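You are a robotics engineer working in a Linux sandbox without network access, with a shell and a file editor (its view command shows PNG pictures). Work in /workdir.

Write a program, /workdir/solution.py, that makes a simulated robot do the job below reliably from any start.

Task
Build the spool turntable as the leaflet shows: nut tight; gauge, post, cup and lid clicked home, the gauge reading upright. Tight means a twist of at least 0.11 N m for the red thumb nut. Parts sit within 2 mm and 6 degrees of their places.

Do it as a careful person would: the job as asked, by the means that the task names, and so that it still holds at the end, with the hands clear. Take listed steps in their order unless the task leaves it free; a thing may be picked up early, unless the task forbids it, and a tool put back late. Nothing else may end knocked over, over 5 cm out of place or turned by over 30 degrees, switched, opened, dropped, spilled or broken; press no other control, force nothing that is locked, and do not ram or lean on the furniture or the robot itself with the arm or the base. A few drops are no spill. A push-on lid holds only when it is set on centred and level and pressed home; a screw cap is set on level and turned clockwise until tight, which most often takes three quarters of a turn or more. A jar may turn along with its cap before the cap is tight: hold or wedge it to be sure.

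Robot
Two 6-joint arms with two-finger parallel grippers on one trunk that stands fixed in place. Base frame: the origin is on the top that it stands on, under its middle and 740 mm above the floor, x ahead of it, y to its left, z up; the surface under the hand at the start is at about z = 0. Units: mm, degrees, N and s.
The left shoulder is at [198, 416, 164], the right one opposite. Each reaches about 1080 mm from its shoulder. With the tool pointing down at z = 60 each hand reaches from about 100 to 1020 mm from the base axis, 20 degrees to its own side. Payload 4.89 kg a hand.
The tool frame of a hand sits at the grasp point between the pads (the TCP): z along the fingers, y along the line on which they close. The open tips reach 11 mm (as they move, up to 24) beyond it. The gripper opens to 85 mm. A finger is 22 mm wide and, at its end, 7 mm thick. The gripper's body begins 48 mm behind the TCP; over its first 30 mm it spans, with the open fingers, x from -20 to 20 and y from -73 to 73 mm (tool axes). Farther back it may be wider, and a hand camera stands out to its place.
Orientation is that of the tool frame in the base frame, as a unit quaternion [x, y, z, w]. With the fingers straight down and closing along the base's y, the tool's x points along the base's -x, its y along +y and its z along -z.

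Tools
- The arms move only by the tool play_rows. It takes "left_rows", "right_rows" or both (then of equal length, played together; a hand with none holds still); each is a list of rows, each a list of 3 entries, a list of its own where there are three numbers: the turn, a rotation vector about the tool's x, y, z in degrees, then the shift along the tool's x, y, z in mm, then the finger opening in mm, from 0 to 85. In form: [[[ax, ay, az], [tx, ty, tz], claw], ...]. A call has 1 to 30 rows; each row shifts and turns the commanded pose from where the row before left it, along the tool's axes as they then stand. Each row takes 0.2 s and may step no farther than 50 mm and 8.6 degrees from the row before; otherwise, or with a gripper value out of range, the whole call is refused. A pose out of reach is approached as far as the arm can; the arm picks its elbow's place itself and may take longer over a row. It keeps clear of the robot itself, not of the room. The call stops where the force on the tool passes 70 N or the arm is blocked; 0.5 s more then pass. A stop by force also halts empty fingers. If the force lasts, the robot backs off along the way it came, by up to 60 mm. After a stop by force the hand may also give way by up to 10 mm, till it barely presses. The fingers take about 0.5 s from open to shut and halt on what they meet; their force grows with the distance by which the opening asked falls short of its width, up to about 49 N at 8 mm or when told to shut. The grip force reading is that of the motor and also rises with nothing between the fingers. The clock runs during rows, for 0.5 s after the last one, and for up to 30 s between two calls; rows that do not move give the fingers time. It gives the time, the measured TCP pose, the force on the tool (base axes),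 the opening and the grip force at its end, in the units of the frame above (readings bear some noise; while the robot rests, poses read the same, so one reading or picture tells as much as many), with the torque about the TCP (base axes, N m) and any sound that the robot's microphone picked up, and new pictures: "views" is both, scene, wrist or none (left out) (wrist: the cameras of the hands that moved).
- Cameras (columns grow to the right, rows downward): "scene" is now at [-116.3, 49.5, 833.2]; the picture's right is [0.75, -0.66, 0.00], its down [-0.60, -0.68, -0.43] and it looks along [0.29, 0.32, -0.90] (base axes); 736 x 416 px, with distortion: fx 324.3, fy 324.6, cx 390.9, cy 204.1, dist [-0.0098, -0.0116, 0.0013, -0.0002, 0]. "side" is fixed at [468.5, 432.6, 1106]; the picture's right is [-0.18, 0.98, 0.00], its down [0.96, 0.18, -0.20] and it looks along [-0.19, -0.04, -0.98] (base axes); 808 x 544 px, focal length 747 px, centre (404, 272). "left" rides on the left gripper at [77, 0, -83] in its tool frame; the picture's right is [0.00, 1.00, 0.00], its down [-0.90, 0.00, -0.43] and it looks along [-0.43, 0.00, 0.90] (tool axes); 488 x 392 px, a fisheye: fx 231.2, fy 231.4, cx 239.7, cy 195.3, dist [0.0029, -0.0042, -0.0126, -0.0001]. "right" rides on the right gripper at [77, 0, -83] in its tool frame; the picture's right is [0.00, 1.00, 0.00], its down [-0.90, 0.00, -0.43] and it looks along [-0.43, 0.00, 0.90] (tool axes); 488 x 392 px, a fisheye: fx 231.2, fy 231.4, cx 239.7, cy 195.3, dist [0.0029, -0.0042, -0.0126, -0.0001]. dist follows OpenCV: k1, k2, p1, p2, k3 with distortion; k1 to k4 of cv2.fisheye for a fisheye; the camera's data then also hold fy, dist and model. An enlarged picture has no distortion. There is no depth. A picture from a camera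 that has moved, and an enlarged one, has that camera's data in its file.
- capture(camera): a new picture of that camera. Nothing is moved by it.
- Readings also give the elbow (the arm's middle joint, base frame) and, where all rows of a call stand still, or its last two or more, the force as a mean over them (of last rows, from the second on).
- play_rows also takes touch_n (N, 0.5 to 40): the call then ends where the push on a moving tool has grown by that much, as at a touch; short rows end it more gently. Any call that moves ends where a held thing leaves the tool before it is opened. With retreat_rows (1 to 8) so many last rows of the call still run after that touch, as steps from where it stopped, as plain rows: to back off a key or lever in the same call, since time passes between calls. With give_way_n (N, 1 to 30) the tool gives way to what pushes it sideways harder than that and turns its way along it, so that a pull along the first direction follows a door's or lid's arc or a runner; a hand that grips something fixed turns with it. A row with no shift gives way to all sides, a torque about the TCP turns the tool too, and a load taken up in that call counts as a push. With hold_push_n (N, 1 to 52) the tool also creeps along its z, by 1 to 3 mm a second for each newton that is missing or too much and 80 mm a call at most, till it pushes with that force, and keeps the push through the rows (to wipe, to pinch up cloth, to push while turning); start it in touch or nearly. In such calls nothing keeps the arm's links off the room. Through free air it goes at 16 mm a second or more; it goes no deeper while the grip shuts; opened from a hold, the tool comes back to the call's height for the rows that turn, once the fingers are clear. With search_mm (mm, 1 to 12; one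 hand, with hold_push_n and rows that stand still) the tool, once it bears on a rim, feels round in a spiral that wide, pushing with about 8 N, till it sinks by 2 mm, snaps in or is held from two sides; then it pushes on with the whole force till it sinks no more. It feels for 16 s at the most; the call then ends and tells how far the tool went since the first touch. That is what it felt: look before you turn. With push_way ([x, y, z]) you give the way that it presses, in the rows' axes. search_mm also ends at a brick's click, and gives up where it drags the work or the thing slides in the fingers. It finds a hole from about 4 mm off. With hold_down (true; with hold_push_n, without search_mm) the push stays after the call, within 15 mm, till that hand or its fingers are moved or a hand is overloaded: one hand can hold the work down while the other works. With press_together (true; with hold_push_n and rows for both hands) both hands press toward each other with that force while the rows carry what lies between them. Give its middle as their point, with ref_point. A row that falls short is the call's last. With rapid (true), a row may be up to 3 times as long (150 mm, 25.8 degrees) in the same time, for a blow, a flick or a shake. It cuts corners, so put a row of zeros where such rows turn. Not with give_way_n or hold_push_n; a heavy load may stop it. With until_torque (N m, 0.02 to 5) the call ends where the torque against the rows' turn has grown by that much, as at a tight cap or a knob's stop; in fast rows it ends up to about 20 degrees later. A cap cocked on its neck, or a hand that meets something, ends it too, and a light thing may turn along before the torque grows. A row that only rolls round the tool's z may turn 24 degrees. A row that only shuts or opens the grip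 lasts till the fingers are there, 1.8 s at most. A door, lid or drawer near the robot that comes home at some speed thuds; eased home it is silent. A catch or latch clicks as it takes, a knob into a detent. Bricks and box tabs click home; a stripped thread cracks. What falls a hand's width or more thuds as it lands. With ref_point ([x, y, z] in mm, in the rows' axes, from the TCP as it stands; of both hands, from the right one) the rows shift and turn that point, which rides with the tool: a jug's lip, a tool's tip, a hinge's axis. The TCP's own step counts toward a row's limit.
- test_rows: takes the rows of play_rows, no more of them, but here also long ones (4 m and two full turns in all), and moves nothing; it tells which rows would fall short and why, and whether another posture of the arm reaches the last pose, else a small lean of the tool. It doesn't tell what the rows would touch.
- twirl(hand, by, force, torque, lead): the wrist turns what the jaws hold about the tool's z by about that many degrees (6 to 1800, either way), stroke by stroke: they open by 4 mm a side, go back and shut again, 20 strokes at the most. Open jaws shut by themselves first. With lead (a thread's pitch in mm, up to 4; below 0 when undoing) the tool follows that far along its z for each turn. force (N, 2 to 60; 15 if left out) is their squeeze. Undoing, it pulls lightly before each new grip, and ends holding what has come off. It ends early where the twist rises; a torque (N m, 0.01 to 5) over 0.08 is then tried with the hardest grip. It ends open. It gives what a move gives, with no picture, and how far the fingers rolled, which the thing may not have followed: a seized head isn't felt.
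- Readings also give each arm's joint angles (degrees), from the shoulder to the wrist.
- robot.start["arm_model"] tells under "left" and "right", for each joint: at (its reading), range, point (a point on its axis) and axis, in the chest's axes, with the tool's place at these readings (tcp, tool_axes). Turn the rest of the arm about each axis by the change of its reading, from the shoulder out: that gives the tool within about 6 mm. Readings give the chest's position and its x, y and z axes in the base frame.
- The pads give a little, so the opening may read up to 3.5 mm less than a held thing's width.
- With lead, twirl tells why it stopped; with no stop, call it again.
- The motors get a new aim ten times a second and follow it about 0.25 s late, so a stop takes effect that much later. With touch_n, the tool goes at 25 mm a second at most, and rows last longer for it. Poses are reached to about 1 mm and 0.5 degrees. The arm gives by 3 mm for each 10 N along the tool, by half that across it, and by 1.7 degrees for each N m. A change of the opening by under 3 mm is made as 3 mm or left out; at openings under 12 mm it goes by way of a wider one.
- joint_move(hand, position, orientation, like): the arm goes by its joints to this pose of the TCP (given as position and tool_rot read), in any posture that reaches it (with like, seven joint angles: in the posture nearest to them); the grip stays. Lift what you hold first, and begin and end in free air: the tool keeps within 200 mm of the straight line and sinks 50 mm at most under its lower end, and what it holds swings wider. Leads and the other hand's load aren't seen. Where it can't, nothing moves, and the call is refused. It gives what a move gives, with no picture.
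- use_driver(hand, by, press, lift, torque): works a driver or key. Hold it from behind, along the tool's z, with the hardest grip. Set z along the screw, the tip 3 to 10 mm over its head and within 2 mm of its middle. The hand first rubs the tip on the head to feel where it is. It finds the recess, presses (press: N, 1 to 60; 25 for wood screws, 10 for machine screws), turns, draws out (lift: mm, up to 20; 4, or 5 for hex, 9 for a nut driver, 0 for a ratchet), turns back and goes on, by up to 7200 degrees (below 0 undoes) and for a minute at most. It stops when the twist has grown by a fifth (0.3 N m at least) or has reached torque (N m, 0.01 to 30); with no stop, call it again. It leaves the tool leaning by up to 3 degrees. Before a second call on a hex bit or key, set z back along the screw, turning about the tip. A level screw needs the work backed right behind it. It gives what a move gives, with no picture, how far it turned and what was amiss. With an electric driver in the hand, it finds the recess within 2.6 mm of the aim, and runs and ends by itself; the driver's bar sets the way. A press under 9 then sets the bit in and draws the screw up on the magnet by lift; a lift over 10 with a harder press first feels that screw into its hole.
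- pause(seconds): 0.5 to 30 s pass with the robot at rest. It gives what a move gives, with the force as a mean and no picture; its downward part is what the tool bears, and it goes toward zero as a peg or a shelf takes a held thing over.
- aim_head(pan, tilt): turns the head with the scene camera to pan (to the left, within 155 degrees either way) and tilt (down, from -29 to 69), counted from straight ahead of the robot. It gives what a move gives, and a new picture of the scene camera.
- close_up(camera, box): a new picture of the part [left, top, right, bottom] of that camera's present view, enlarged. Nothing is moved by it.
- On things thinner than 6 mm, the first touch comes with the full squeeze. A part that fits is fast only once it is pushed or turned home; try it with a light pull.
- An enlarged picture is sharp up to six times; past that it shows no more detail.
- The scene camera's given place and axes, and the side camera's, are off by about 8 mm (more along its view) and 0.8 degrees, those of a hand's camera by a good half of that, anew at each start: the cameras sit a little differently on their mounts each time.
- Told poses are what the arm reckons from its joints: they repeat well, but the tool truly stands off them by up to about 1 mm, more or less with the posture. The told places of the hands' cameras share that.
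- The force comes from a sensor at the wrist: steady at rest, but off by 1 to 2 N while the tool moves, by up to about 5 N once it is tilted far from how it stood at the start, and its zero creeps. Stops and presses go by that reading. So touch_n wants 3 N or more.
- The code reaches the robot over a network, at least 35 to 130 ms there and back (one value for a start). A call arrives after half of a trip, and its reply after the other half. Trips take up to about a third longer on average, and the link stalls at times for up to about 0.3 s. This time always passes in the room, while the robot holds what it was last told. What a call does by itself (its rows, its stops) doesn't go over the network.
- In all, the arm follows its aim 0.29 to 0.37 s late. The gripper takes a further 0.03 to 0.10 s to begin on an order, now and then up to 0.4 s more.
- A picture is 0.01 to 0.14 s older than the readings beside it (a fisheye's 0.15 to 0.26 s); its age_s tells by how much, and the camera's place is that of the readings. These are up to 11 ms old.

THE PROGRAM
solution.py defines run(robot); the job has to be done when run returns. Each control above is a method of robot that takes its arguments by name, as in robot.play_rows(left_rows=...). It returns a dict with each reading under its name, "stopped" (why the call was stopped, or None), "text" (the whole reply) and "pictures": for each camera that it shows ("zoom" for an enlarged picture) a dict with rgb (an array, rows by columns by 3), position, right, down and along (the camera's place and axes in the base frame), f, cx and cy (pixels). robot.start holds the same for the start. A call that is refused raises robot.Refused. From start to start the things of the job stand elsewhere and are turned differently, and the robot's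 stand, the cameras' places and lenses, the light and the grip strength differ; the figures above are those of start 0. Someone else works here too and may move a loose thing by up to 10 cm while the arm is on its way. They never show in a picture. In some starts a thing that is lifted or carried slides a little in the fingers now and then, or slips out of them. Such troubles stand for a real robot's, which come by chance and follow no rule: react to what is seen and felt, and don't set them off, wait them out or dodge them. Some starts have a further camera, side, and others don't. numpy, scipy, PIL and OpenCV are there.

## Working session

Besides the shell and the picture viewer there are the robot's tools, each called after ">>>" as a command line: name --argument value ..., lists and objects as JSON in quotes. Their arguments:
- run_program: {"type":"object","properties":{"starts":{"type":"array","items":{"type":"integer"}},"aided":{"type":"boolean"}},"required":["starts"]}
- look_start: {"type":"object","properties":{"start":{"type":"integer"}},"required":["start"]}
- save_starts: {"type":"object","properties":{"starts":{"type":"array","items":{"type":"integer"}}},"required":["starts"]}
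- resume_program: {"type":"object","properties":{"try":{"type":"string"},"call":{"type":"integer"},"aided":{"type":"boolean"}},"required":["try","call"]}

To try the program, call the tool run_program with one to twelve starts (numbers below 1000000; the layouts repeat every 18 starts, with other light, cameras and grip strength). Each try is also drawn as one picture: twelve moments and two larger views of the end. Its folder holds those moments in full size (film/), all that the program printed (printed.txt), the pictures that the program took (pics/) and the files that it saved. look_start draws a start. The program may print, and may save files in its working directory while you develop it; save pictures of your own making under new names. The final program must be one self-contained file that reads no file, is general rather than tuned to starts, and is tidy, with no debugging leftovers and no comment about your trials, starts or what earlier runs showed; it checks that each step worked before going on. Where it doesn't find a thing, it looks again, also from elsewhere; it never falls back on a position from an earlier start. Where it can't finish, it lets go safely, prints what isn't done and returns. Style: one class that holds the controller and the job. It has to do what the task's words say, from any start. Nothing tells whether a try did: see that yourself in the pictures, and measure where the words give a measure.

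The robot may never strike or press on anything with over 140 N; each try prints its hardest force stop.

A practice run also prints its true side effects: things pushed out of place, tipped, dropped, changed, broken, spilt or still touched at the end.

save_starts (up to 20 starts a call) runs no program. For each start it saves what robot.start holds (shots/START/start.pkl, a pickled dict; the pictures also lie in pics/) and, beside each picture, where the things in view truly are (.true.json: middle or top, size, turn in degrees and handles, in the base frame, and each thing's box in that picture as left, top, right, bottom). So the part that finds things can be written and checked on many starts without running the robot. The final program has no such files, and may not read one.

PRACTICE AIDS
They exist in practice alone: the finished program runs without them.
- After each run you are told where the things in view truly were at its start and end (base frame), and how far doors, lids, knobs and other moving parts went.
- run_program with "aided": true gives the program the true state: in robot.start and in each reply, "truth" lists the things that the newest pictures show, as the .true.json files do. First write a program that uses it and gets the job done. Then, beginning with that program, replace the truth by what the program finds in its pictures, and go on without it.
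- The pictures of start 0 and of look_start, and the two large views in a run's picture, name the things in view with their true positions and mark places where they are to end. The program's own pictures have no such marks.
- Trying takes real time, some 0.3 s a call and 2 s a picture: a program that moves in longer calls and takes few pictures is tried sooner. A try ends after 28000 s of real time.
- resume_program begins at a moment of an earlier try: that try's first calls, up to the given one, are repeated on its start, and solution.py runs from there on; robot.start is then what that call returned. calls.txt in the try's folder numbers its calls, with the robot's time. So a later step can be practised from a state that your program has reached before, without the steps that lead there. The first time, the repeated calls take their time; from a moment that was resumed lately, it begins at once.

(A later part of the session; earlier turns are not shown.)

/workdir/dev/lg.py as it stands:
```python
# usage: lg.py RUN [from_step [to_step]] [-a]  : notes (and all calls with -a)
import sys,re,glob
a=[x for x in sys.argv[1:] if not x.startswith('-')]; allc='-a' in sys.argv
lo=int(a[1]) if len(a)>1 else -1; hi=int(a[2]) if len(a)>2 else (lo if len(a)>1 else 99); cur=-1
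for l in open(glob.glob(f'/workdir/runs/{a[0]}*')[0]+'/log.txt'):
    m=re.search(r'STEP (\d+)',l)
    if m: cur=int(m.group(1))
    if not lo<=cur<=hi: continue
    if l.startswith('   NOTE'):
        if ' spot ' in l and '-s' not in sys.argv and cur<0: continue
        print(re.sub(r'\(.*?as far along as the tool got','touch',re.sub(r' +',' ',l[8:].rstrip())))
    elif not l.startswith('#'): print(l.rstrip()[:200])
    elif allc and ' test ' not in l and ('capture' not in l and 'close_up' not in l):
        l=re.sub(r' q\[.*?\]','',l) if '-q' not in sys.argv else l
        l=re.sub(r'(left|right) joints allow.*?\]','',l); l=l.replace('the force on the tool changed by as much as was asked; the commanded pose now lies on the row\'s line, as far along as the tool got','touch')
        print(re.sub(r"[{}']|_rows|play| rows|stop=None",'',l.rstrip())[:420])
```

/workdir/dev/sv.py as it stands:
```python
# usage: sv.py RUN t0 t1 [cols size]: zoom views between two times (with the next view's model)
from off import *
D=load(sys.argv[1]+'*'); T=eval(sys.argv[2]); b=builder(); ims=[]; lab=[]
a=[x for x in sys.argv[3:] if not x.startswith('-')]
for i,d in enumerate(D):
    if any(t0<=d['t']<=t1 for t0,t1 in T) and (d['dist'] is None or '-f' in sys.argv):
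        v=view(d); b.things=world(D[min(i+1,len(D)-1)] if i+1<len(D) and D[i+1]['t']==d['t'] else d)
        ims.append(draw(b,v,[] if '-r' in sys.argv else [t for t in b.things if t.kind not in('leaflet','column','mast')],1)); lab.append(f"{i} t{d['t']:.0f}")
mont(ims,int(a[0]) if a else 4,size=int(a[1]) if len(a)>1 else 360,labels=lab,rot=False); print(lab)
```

```bash
cd /workdir/dev; for r in 109 112 119; do echo == $r; python3 lg.py 026_start$r 0 99 | grep -v '^  ' | cut -c1-200; done
```

```text
== 109
#70 127s STEP 0 pod
#75 149s base 0.55 [-0.89 -3.88 -0.26] [257.44 435.92 0. ] -102.55
#75 149s plan pod (75, -10) 5.73
#79 158s sight pod 0.76 [ 0.57 -0.07 0. ] -0.0
#83 165s grip pod 25.6 41.8 [-0.3 0.6 0.7] [-0.06 -0.36 -0.26]
#84 165s sight pod 0.64 [-0.06 -0.07 0. ] -0.0
#84 165s held [-5.88 -0.1 43.84]
#85 165s in hand 0.69 [ 0.46 0.05 -0.35] [0. 0. 0.] [ 0. -0. -0.] 25.6
#89 174s in hand 0.63 [ 0.46 0.05 -0.35] [ 0.09 0. -0.4 ] [-0. 0.17 -0. ] 25.6
#90 174s base 0.58 [0.02 0.98 0.01] [256.9 436.74 0. ] -102.58
#91 174s support 0.59 [-0.17 -0.23 -0.03] [257.16 436.64 0. ] -102.58
#94 177s in hand 0.66 [ 0.46 0.05 -0.35] [ 0.31 -0.03 -0.69] [ 0. 0.14 -0. ] 25.6
#96 180s over [ 3.29 0.2 -15.26] [ 0.48 -0.3 0.08]
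#97 183s lowered None -0.1 [0. 0.5 1.6]
#97 183s inserted -0.1 False
#100 186s base 0.56 [ 0.4 -0.22 0.07] [256.93 436.24 0. ] -102.61
#101 186s placed 0.69 [ 0.14 0.39 -0.35] [-0.19 0.6 0.07]
#101 186s STEP 1 pod
#101 186s plan pod (300, 0) 5.31
#105 195s sight pod 0.7 [1.4 0.59 0. ] -0.0
#109 202s grip pod 25.2 42.1 [0.2 0.5 0.9] [ 0.84 0.53 -0.61]
#110 202s sight pod 0.55 [ 1.23 -0.02 0. ] -0.0
#110 202s held [-0.9 0.19 42.29]
#111 202s in hand 0.53 [-3.34 0.53 8.79] [0. 0. 0.] [ 0. 0. -0.] 25.2
#115 212s in hand 0.48 [-3.34 0.53 8.79] [ 3.51 -0.74 -8.65] [0. 3.07 0. ] 25.2
#115 212s SLID
#116 212s base 0.55 [-0.21 0.38 -0. ] [256.79 436.65 0. ] -102.62
#117 212s support 0.54 [-0.41 0.22 -0. ] [256.91 437.1 0. ] -102.62
#120 215s in hand 0.56 [-3.34 0.53 8.79] [ 0.34 0.06 -0.5 ] [0. 0.03 0. ] 25.2
#121 216s over [ 0.82 0.17 -21.86] [0. 0. 0.]
#121 216s lowered stopped in row 2 touch 21.37 [0.7 0.9 0.6]
#122 219s pressed 8 {} 0.0 [-0.7 -0.2 6.3] False
#123 224s pressed 8 {'search_mm': 3} 12.0 [0.5 0.8 1.3] False
Traceback (most recent call last):
RuntimeError: the pod did not go in

#123 224s after trouble left
== 112
#72 140s STEP 0 pod
#76 160s base 0.53 [0.56 2.76 0.26] [209.45 419.24 0. ] -92.21
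#76 160s plan pod (75, -30) 8.62
#80 170s sight pod 0.85 [1.37 1.05 0. ] -0.0
#84 177s grip pod 25.6 42.8 [0.9 0.4 0.4] [ 0.12 -0.5 0.92]
#85 177s sight pod 0.84 [0.4 0.16 0. ] -0.0
#85 177s held [-17.75 -0.03 42.99]
#86 177s in hand 0.82 [ 0.11 0.01 -0.01] [0. 0. 0.] [ 0. -0. -0.] 25.6
#90 186s in hand 0.74 [ 0.11 0.01 -0.01] [ 0.47 0.13 -0.3 ] [-0. -0.2 0. ] 25.6
#91 186s base 0.6 [-0.56 0.96 -0.32] [210.12 420.18 0. ] -92.04
#92 186s support 0.5 [-0.71 -0.77 -0.41] [210.91 419.39 0. ] -92.04
#96 191s in hand 0.43 [ 0.11 0.01 -0.01] [-4.12 0.1 10.75] [ 0. 1.65 -0. ] 25.2
#96 191s SLID
#97 194s over [ 8.02 -0.2 -13.48] [0. 0. 0.]
#98 195s lowered stopped in row 5 touch 9.38 [2. 0.9 2.2]
#99 198s pressed 8 {} 0.0 [1.1 0.3 5.1] False
#100 215s pressed 8 {'search_mm': 3} 0.1 [-0.2 1.4 8. ] False
Traceback (most recent call last):
RuntimeError: the pod did not go in

#100 215s after trouble left
== 119
#75 131s STEP 0 pod
#80 152s base 0.37 [ 2.42 -0.97 0.66] [250.07 422.72 0. ] -95.05
#80 152s plan pod (90, -20) 7.06
#84 161s sight pod 0.01 [0.4 4.91 0. ] -0.0
#88 169s spot pod 0.61 [184.51 575.8 0. ]
#88 169s plan pod (75, -20) 7.17
#92 178s sight pod 0.64 [-2.55 0.77 0. ] -0.0
#96 185s grip pod 25.6 45.9 [-0.3 -0.3 0.7] [0.9 0.06 0.62]
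#97 185s sight pod 0.42 [0.63 0.05 0. ] -0.0
#97 185s held [-11.23 0.78 44.69]
#98 185s in hand 0.46 [ 0.04 -0.6 -0.56] [0. 0. 0.] [-0. -0. 0.] 25.6
#101 190s in hand 0.41 [ 0.04 -0.6 -0.56] [-1.44 0.4 3.02] [-0. 4.08 0. ] 25.6
#101 190s SLID
#102 190s base 0.45 [-1.82 0.06 -0.67] [251.8 423.6 0. ] -95.11
#103 190s support 0.29 [-0.21 0.11 -0.08] [251.96 423.8 0. ] -95.11
#106 194s in hand 0.47 [ 0.04 -0.6 -0.56] [-4.57 -0.08 6.62] [-0. 6.1 0. ] 25.6
#106 194s SLID
#108 197s over [ 8.07 0.11 -13.15] [0.92 0.38 0.54]
#109 199s lowered None -0.08 [ 1.1 0.3 -0.5]
#109 199s inserted -0.08 False
#112 202s base 0.4 [0.49 1.35 0.29] [250.71 424.59 0. ] -94.77
#113 202s placed 0.25 [-2.28 -0.75 4.41] [-0.81 -1.33 -0.39]
#113 202s STEP 1 pod
#113 202s plan pod (75, 0) 4.08
#117 211s sight pod 0.56 [1.21 2.7 0. ] -0.0
#121 218s grip pod 25.6 45.6 [0.3 0.1 0.2] [ 0.36 -0.08 0.74]
#122 218s sight pod 0.44 [ 0.59 -0.08 0. ] -0.0
#122 218s held [-0. 0.25 43.64]
#123 218s in hand 0.47 [-0.02 -0.56 0.1 ] [0. 0. 0.] [ 0. 0. -0.] 25.6
#127 226s in hand 0.42 [-0.02 -0.56 0.1 ] [ 0.05 -0.03 -0.1 ] [-0. 0.06 -0. ] 25.6
#128 226s base 0.28 [ 1.35 -2.49 -0.01] [251.99 422.06 0. ] -95.09
Traceback (most recent call last):
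RuntimeError: the base was moved

#128 226s after trouble left
```

```bash
cd /workdir/dev; for r in 110 117; do echo == $r; python3 lg.py 026_start$r 2 99 | grep -v '^  ' | cut -c1-200 | tail -32; done; echo == 115;  python3 lg.py 026_start115 11 99 | grep -v '^  ' | cut -c1-200
```

```text
== 110
#217 388s plan cage (105, -20) 6.98
#221 396s sight cage 0.81 [0.85 1.33 0. ] 2.24
#225 403s grip cage 40.2 49.4 [0.2 0.6 0.3] [ 0.63 0.41 -0.36]
#226 403s sight cage 0.79 [0.81 0.17 0. ] 2.26
#226 403s held [-7.03 -0.22 31.46]
#227 403s in hand 0.77 [ 0.05 0.01 -0.18] [0. 0. 0.] [ 0. 0. -0.] 40.2
#231 413s in hand 0.67 [ 0.05 0.01 -0.18] [-0.07 -0.02 -0.06] [ 0. 0.52 -0. ] 40.2
#232 413s base 0.53 [ 0.43 -0.73 0.16] [251.75 441.34 0. ] -81.02
#233 413s support 0.71 [-0.22 0.17 -0.08] [248. 466.28 12. ] -81.02
#236 417s in hand 0.7 [ 0.05 0.01 -0.18] [ 0.02 -0. -0.02] [0. 0.03 0. ] 40.2
#237 421s over [ 5.06 -0.08 -13.81] [0. 0. 0.]
#238 423s lowered None -0.09 [-0.5 0.6 1.5]
#238 423s inserted -0.09 False
#241 426s base 0.48 [-0.39 0.73 -0.14] [251.86 442.17 0. ] -81.04
#242 426s placed 0.59 [ 0.63 -0.62 0.12] [ 0.51 -1. 0.28]
#242 426s STEP 5 ball
#242 426s plan ball (75, 0) 6.79
#245 433s sight ball 0.35 [0.01 1.71 0. ] -0.0
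#250 443s spot tray 0.41 [308.39 665.99 0. ]
#250 443s plan ball (75, 0) 6.79
#254 453s sight ball 0.39 [-0.03 0.98 0. ] -0.02
#258 462s spot tray 0.4 [307.98 666.34 0. ]
#258 462s plan ball (75, 0) 6.79
#262 472s sight ball 0.39 [0.16 0.76 0. ] -0.08
#266 481s spot tray 0.41 [308.19 666.22 0. ]
#266 481s plan ball (75, 0) 6.79
#270 491s sight ball 0.37 [0.02 0.87 0. ] 0.02
#275 501s spot tray 0.44 [308.01 666.12 0. ]
Traceback (most recent call last):
RuntimeError: the ball was not where it seemed to be

#275 501s after trouble left
== 117
#271 492s plan ball (60, 0) 6.86
#274 499s sight ball 0.45 [-1.52 1.73 0. ] -0.0
#278 505s grip ball 16.0 44.1 [0.3 0. 1. ] [ 0.17 -0.55 -0.14]
#279 505s sight ball 0.54 [ 0.21 -0.45 0. ] -0.0
#279 505s held [-5.1 0.02 29.26]
#280 505s in hand 0.54 [-0.51 0.04 0.96] [ 0. -0. 0.] [ 0. 0. -0.] 16.0
#284 515s in hand 0.55 [-0.51 0.04 0.96] [-2.31 0.07 2.97] [ 0. 0. -0.] 16.0
#284 515s SLID
#285 515s base 0.57 [-0.38 -0.58 -0.22] [272.04 414.08 0. ] -93.64
#286 515s support 0.82 [-0.33 0.41 -0.19] [274.95 439.11 15. ] -93.53
#289 518s in hand 0.74 [-0.51 0.04 0.96] [ 2.4 -0.05 -3.44] [-0. -0. 0.] 16.0
#289 518s SLID
#291 522s over [ 4.77 -0.51 -8.15] [-0.05 0.51 -0.03]
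#292 524s lowered None -1.05 [2. 1.8 0.5]
#292 524s inserted -1.05 False
#295 527s base 0.53 [ 0.78 -0.08 0.45] [271.72 414.92 0. ] -93.85
#296 527s placed 0.0 [-1.71 0.13 2.47] [ 5.79 0.54 -3.16]
#296 527s STEP 6 ball
#296 527s plan ball (60, 10) 5.87
#300 536s sight ball 0.53 [-1.71 0.94 0. ] -0.0
#304 543s grip ball 15.6 43.8 [0.9 0.5 0.6] [-0.08 0.27 0.62]
#305 543s sight ball 0.63 [0.11 0.33 0. ] -0.0
#305 543s held [ 5.96 -0.14 31. ]
#306 543s in hand 0.63 [-0.24 0.06 0.32] [0. 0. 0.] [-0. -0. -0.] 15.6
#310 552s in hand 0.51 [-0.24 0.06 0.32] [-1.97 0.07 2.49] [-0. -0. -0.] 15.6
#310 552s SLID
#311 552s base 0.56 [-0.73 -0.82 -0.13] [272.23 413.94 0. ] -93.65
#312 552s support 0.78 [-0.07 -0.06 -0.01] [275.2 438.9 15. ] -93.58
Traceback (most recent call last):
RuntimeError: the left hand was stopped: stopped in row 7 (left hand): the held thing left the tool; the commanded pose is now the measured one

#314 554s after trouble left
== 115
#387 628s STEP 11 platter
#401 662s base 0.6 [0.93 0.73 0.25] [281.27 422.69 0. ] -92.48
#401 662s plan platter (75, 0) 4.94
#406 672s sight platter 0.76 [0.11 2.17 0. ] -0.0
#410 679s grip platter 50.7 38.9 [ 0.3 0.2 -0.5] [ 0.12 -0.41 -0.08]
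#411 679s sight platter 0.75 [ 0.21 -0.39 0. ] -0.0
#411 679s held [ 0.03 -0.09 27.24]
#412 679s in hand 0.76 [ 0.08 0.04 -0.49] [0. 0. 0.] [0. 0. 0.] 50.7
#417 692s in hand 0.73 [ 0.08 0.04 -0.49] [ 0.03 0.01 -0.01] [-0. -0.1 0. ] 50.7
#418 692s base 0.64 [-0.44 -0.35 0. ] [281.74 423.01 0. ] -92.39
#419 692s support 0.0 [0. 0. 0.] [281.74 423.01 0. ] -92.39
#422 695s in hand 0.74 [ 0.08 0.04 -0.49] [ 0.04 0.03 -0.03] [-0. -0.08 -0. ] 50.7
#424 699s over [ -0.46 -0.07 -23.1 ] [ 0.4 0.08 -0. ]
#425 702s lowered None 0.2 [ 0.3 -0.2 4. ]
#425 702s inserted 0.2 False
#428 705s base 0.6 [-0.13 0.03 0. ] [281.75 423.14 0. ] -92.51
#429 705s placed 0.68 [ 0. 0.39 -0.85] [ 0.16 0.21 -0.2 ]
#429 705s STEP 12 nut
#429 705s plan nut (90, 0) 5.15
#434 715s sight nut 0.72 [1.07 1.14 0. ] -0.0
#438 721s grip nut 22.1 39.7 [ 0.1 -0.1 -0.2] [-0.4 0.03 0.74]
#439 721s sight nut 0.61 [-0.36 0.12 0. ] -0.0
#439 721s held [-0.09 -0.12 27.34]
#440 721s in hand 0.61 [-0.07 0.04 -0.15] [0. 0. 0.] [ 0. -0. -0.] 22.1
#445 732s in hand 0.65 [-0.07 0.04 -0.15] [-0.41 -0.05 0.31] [-0. 0.71 0. ] 22.1
#446 732s base 0.59 [ 0.71 -0.02 -0. ] [281.07 423.32 0. ] -92.57
#447 732s support 0.56 [-0.29 0.3 0. ] [281.44 423.52 0. ] -92.57
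#450 736s in hand 0.64 [-0.07 0.04 -0.15] [-0.47 -0.06 0.53] [-0. 0.37 -0. ] 22.1
#451 738s over [ 0.34 -0.06 -8.7 ] [0. 0. 0.]
#452 739s lowered None 0.3 [0.6 1.5 0.4]
#452 739s inserted 0.3 False
#454 744s caught True [0. 0. 0.] [-0.1 0.1 0.1]
#456 806s twirl 1.7 None
#457 869s twirl 3.1 None
#458 902s twirl 2.8 the twist at the wrist rose to the torque asked for
#461 906s base 0.6 [ 0.89 -0.84 0.01] [281.33 422.29 0. ] -92.6
#462 906s placed 0.72 [ 0.25 0.32 -1.12] [-0.48 0.98 -6.1 ]
#462 906s STEP 13 post
#462 906s plan post (60, 0) 4.06
#465 912s sight post 0.76 [-0.65 1.01 0. ] -0.0
#469 920s grip post 15.7 40.2 [0.1 0. 0.4] [-0.41 -0.26 -0.06]
#470 920s sight post 0.5 [-0.03 0.14 0. ] -0.0
#470 920s held [-0.52 -0.33 45.34]
#471 920s in hand 0.52 [-1.1 0. 0.96] [0. 0. 0.] [-0. -0. 0.] 15.7
#474 927s in hand 0.5 [-1.1 0. 0.96] [ 0.2 0.03 -0.28] [ 0. -0.05 0. ] 15.7
#475 927s base 0.65 [-0.16 0.17 0. ] [281.27 422.52 0. ] -92.67
#476 927s support 0.48 [-0.16 0.01 0. ] [281.35 422.65 0. ] -92.67
#479 930s in hand 0.53 [-1.1 0. 0.96] [ 0.06 -0.02 0.09] [-0. -0.24 0. ] 15.7
#481 933s over [ -0.16 0.54 -21.4 ] [-0.19 0.5 0. ]
#482 935s lowered stopped in row 5 touch 13.9 [1.3 0.6 0.2]
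#483 937s pressed 12 {} 12.9 [ 1.2 -1.7 11.8] False
#484 940s pressed 12 {} 0.0 [ 1.2 -1.5 11.9] False
#485 942s pressed 25 {} 0.9 [-1.2 -5.5 25.5] True
#485 942s inserted 0.11 True
#489 948s base 0.67 [ 0.13 -0.61 -0. ] [281.79 422.21 0. ] -92.73
#490 948s placed 0.68 [-0.01 0.28 -1.22] [-0.85 -0.04 -0.1 ]
#490 948s STEP 14 cup
#490 948s plan cup (60, 0) 4.12
#493 954s sight cup 0.63 [-0.09 0.72 0. ] -0.0
#497 960s grip cup 30.0 39.4 [0.2 0.4 0. ] [ 0.68 -0.07 0.74]
#498 960s sight cup 0.43 [ 0.58 -0.42 0. ] -0.0
#498 960s held [ 0.24 0.81 28.44]
#499 960s in hand 0.51 [-0.49 -0.74 0.06] [-0. 0. 0.] [0. 0. 0.] 30.0
#503 970s in hand 0.49 [-0.49 -0.74 0.06] [-0.09 0.02 0.02] [-0. 0.17 -0. ] 30.0
#504 970s base 0.63 [ 0.09 0.14 -0. ] [281.62 422.2 0. ] -92.61
#505 970s support 0.77 [-0.45 0.09 -0. ] [319.6 340.82 12. ] -92.61
#508 973s in hand 0.48 [-0.49 -0.74 0.06] [-0.07 0.01 0.05] [-0. 0.08 -0. ] 30.0
#510 976s over [ -0.4 -0.82 -12.89] [-0.3 -0.58 0. ]
#511 978s lowered stopped in row 4 touch 8.3 [0.2 0.3 0.2]
#512 980s pressed 8 {} 0.4 [-2. 0.4 7.9] False
#513 984s pressed 8 {'search_mm': 3} 6.4 [-0.4 -0.2 1.2] False
#514 986s pressed 12 {} 0.2 [-1.4 -2.4 11.6] False
#515 988s pressed 25 {} 0.1 [-3.4 -7.5 25.2] False
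#515 988s inserted 1.2 False
#522 1002s pressed 36 {} 1.4 [-3.1 -8.1 34.7] True
#522 1002s pushed [ 0.37 0.19 -0.68] True
Traceback (most recent call last):
RuntimeError: the right hand was stopped: stopped in row 3 (right hand): the held thing left the tool; the commanded pose is now the measured one

#523 1003s after trouble right
```

```bash
cd /workdir/dev; python3 sv.py 026_start109 "[(190,230)]" 4 400 -f; cp /tmp/a.png /tmp/a1.png; python3 sv.py 026_start112 "[(168,230)]" 4 400 -f; cp /tmp/a.png /tmp/a2.png
```

```text
['28 t195', '29 t202', '30 t202', '31 t212', '32 t212', '33 t212', '34 t215', '35 t224', '36 t227']
['19 t170', '20 t177', '21 t177', '22 t186', '23 t186', '24 t186', '25 t191', '26 t215', '27 t219', '28 t222']
```

View /tmp/a1.png

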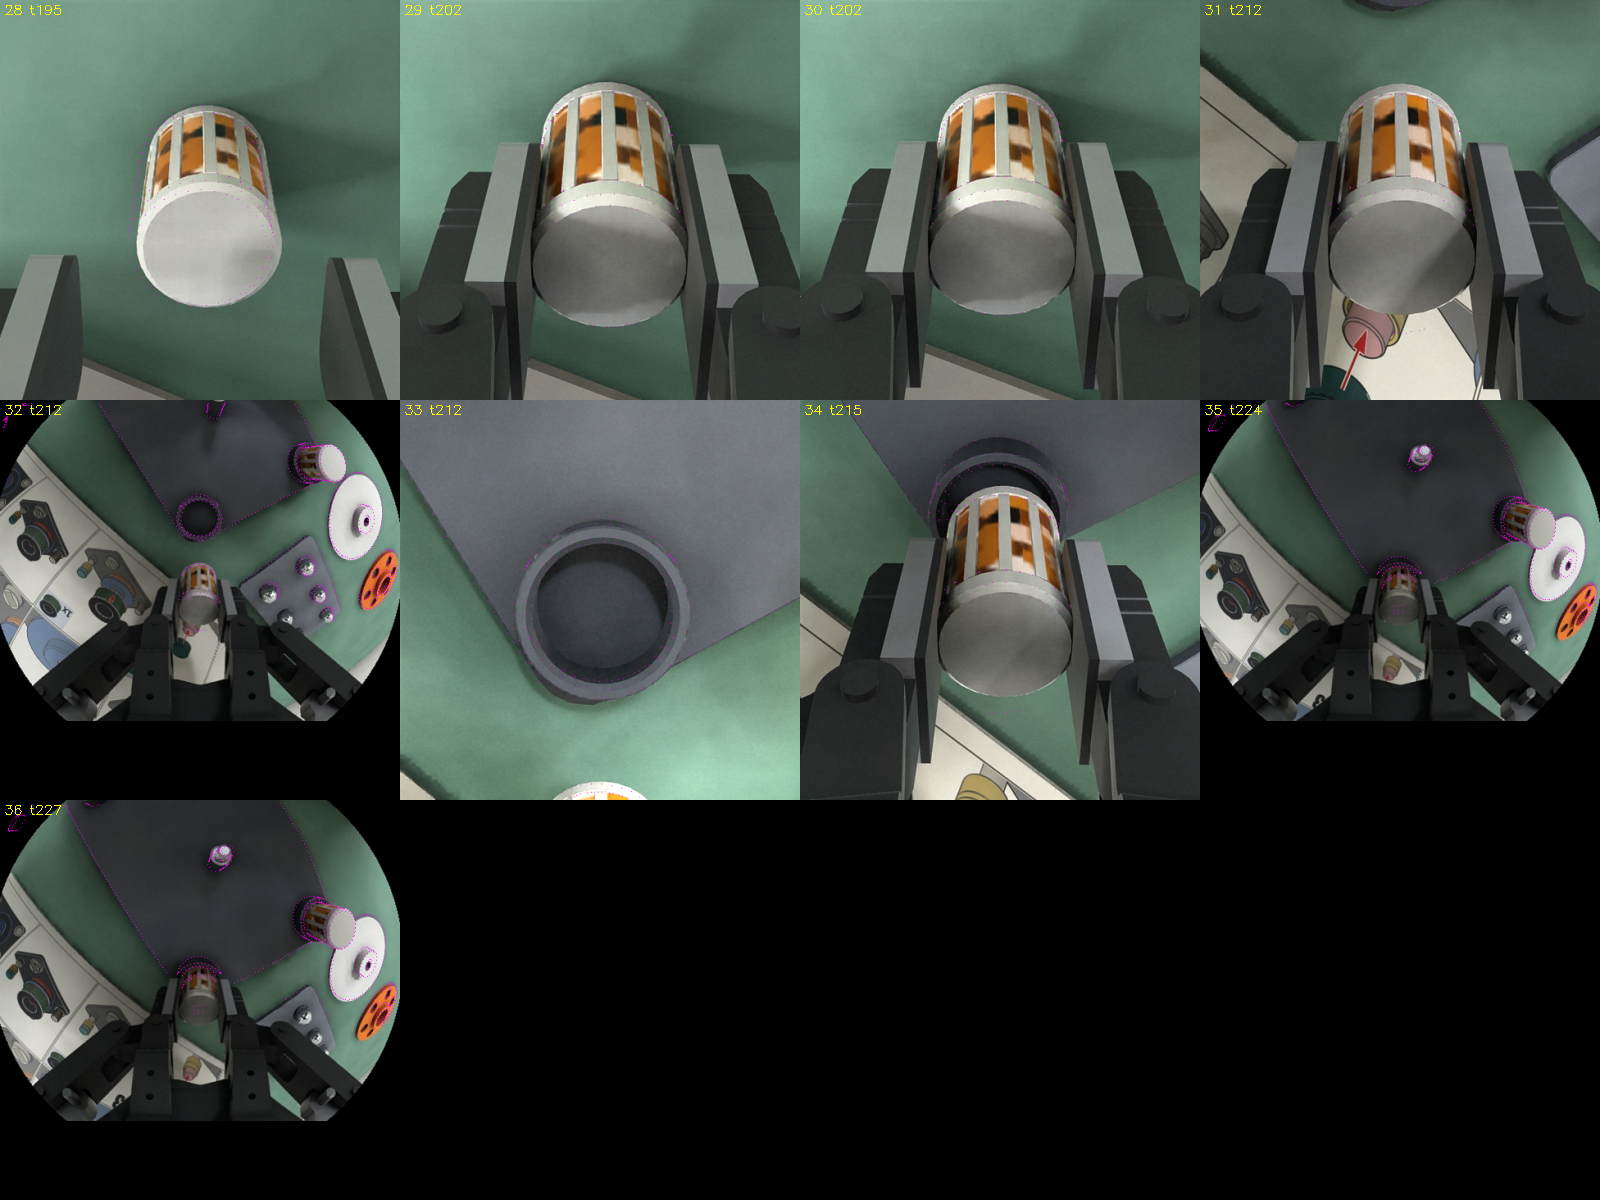

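View /tmp/a2.png

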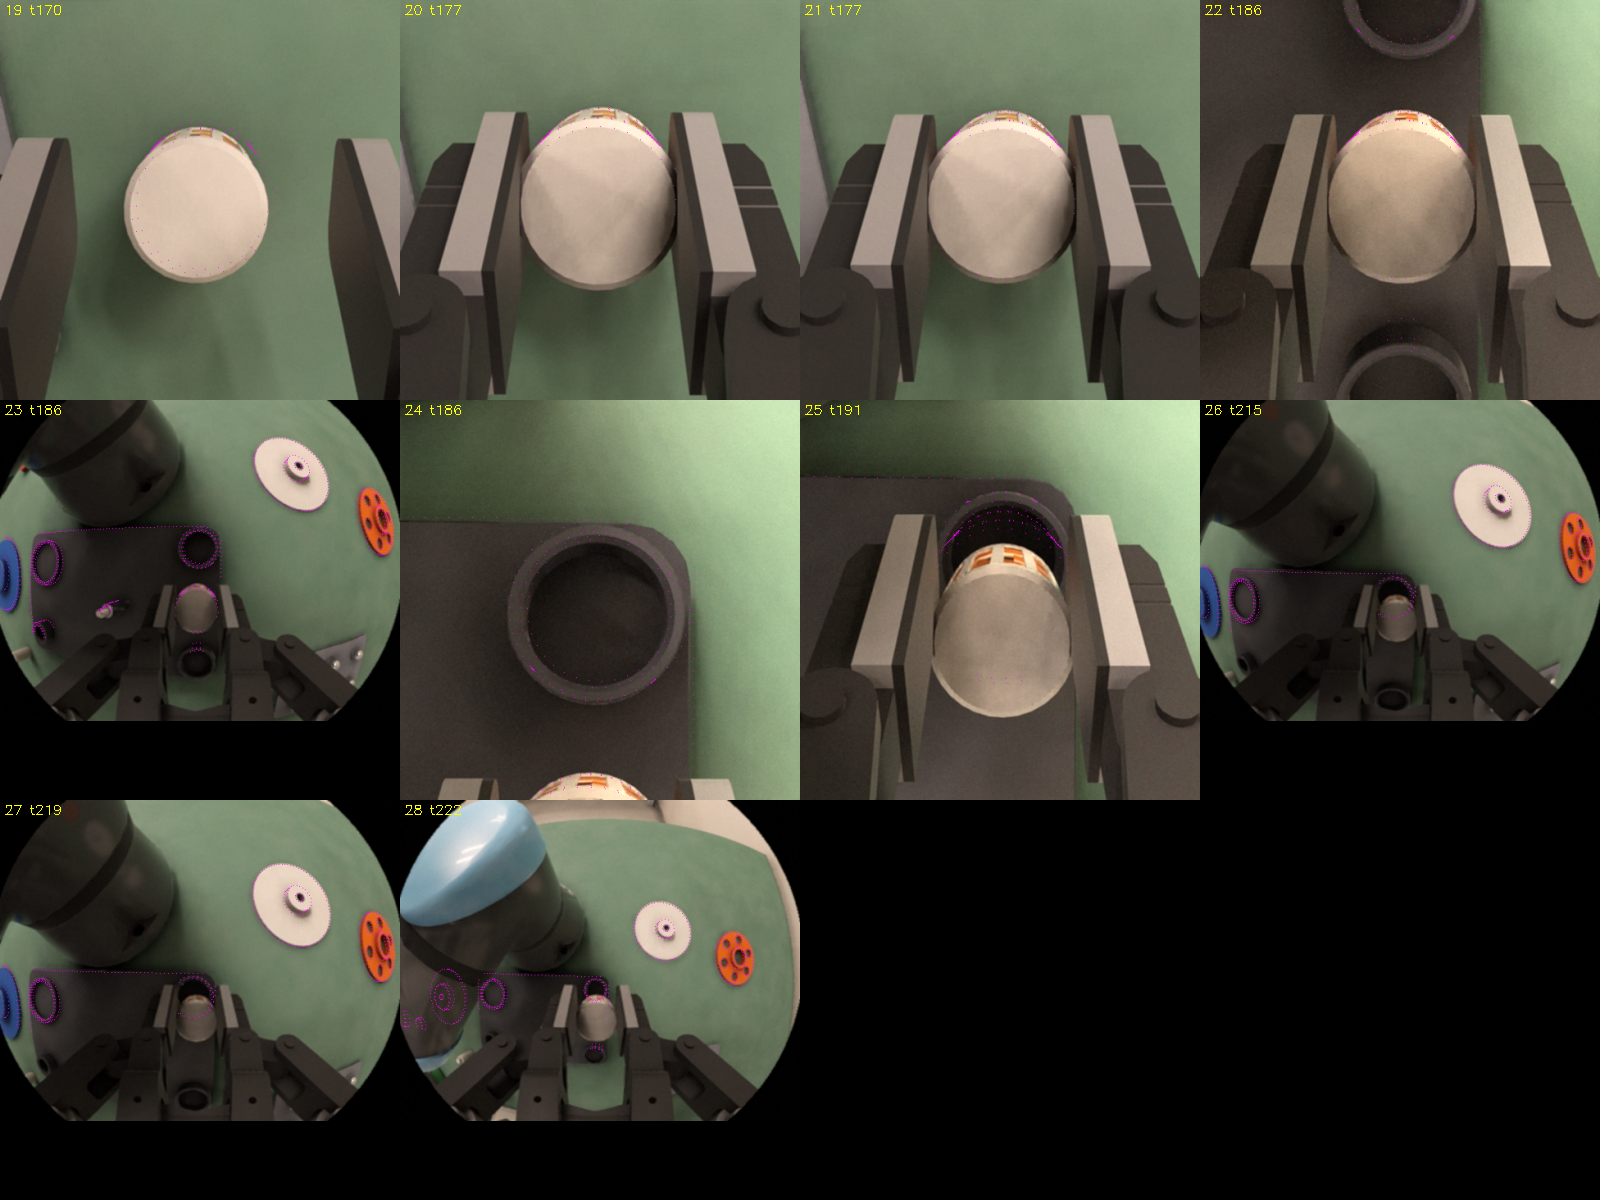

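```bash
cd /workdir/dev; python3 sv.py 026_start119 "[(160,240)]" 5 320 -f; cp /tmp/a.png /tmp/a1.png; python3 sv.py 026_start117 "[(498,560)]" 5 320 -f; cp /tmp/a.png /tmp/a2.png; python3 lg.py 026_start117 5 6 -a | cut -c1-250 | grep -A12 "#28[0-3] \|#311 "| head -60
```

```text
['19 t161', '20 t169', '21 t178', '22 t185', '23 t185', '24 t190', '25 t190', '26 t190', '27 t194', '28 t202', '29 t202', '30 t211', '31 t218', '32 t218', '33 t226', '34 t226', '35 t226', '36 t230', '37 t233']
['71 t499', '72 t505', '73 t505', '74 t515', '75 t515', '76 t515', '77 t518', '78 t527', '79 t527', '80 t536', '81 t543', '82 t543', '83 t552', '84 t552', '85 t552', '86 t554', '87 t558']
#280 505s in hand 0.54 [-0.51 0.04 0.96] [ 0. -0. 0.] [ 0. 0. -0.] 16.0
#282 513.4  left: 30, claw 0.0 -> [283.7, 362.4, 64.6] F[1.7, 1.6, 0.3] T[-0.21, 0.18, 0.12] w16.0 g43.9   | stops so far: 1, the hardest at 70 N
#283 514.9  left: 4, claw 0.0 -> [283.6, 362.4, 64.6] F[1.8, 1.5, 0.2] T[-0.19, 0.19, 0.12] w16.0 g43.7   | stops so far: 1, the hardest at 70 N
#284 515s in hand 0.55 [-0.51 0.04 0.96] [-2.31 0.07 2.97] [ 0. 0. -0.] 16.0
#284 515s SLID
#285 515s base 0.57 [-0.38 -0.58 -0.22] [272.04 414.08 0. ] -93.64
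#286 515s support 0.82 [-0.33 0.41 -0.19] [274.95 439.11 15. ] -93.53
#288 518.2  left: 10, claw 0.0 -> [273.6, 397.2, 65.0] F[2.1, 0.9, 0.8] T[-0.16, 0.22, 0.14] w16.0 g43.8   | stops so far: 1, the hardest at 70 N
#289 518s in hand 0.74 [-0.51 0.04 0.96] [ 2.4 -0.05 -3.44] [-0. -0. 0.] 16.0
#289 518s SLID
#290 520.0  left: 5, claw 0.0, touch_n: 6 -> [273.7, 397.2, 58.8] F[1.8, 1.3, 1.0] T[-0.24, 0.16, 0.14] w16.0 g43.6   | stops so far: 1, the hardest at 70 N
#291 521.5  left: 4, claw 0.0 -> [273.7, 397.2, 58.8] F[1.7, 1.0, 1.3] T[-0.21, 0.14, 0.12] w16.0 g43.6   | stops so far: 1, the hardest at 70 N
#291 522s over [ 4.77 -0.51 -8.15] [-0.05 0.51 -0.03]
#292 523.5  left: 6, claw 0.0, touch_n: 5 -> [274.5, 397.7, 48.8] F[2.0, 1.8, 0.5] T[-0.27, 0.22, 0.18] w16.0 g43.4   | stops so far: 1, the hardest at 70 N
#292 524s lowered None -1.05 [2. 1.8 0.5]
--
#311 552s base 0.56 [-0.73 -0.82 -0.13] [272.23 413.94 0. ] -93.65
#312 552s support 0.78 [-0.07 -0.06 -0.01] [275.2 438.9 15. ] -93.58
#314 554.0  left: 10, claw 0.0 -> [312.6, 417.1, 64.0] F[0.3, 0.7, 0.4] T[-0.07, 0.01, 0.0] w0.0 g32.3 stop=stopped in row 7 (left hand): the held thing left the tool; the commanded pose is now the measured one  | stops so far: 1, the hardest at 70 N
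Traceback (most recent call last):
  File "solution.py", line 1415, in run
    b.build()
    ~~~~~~~^^
  File "solution.py", line 1350, in build
    self.place(step)
    ~~~~~~~~~~^^^^^^
  File "solution.py", line 1321, in place
    short = self.insert(step)
  File "solution.py", line 1259, in insert
```

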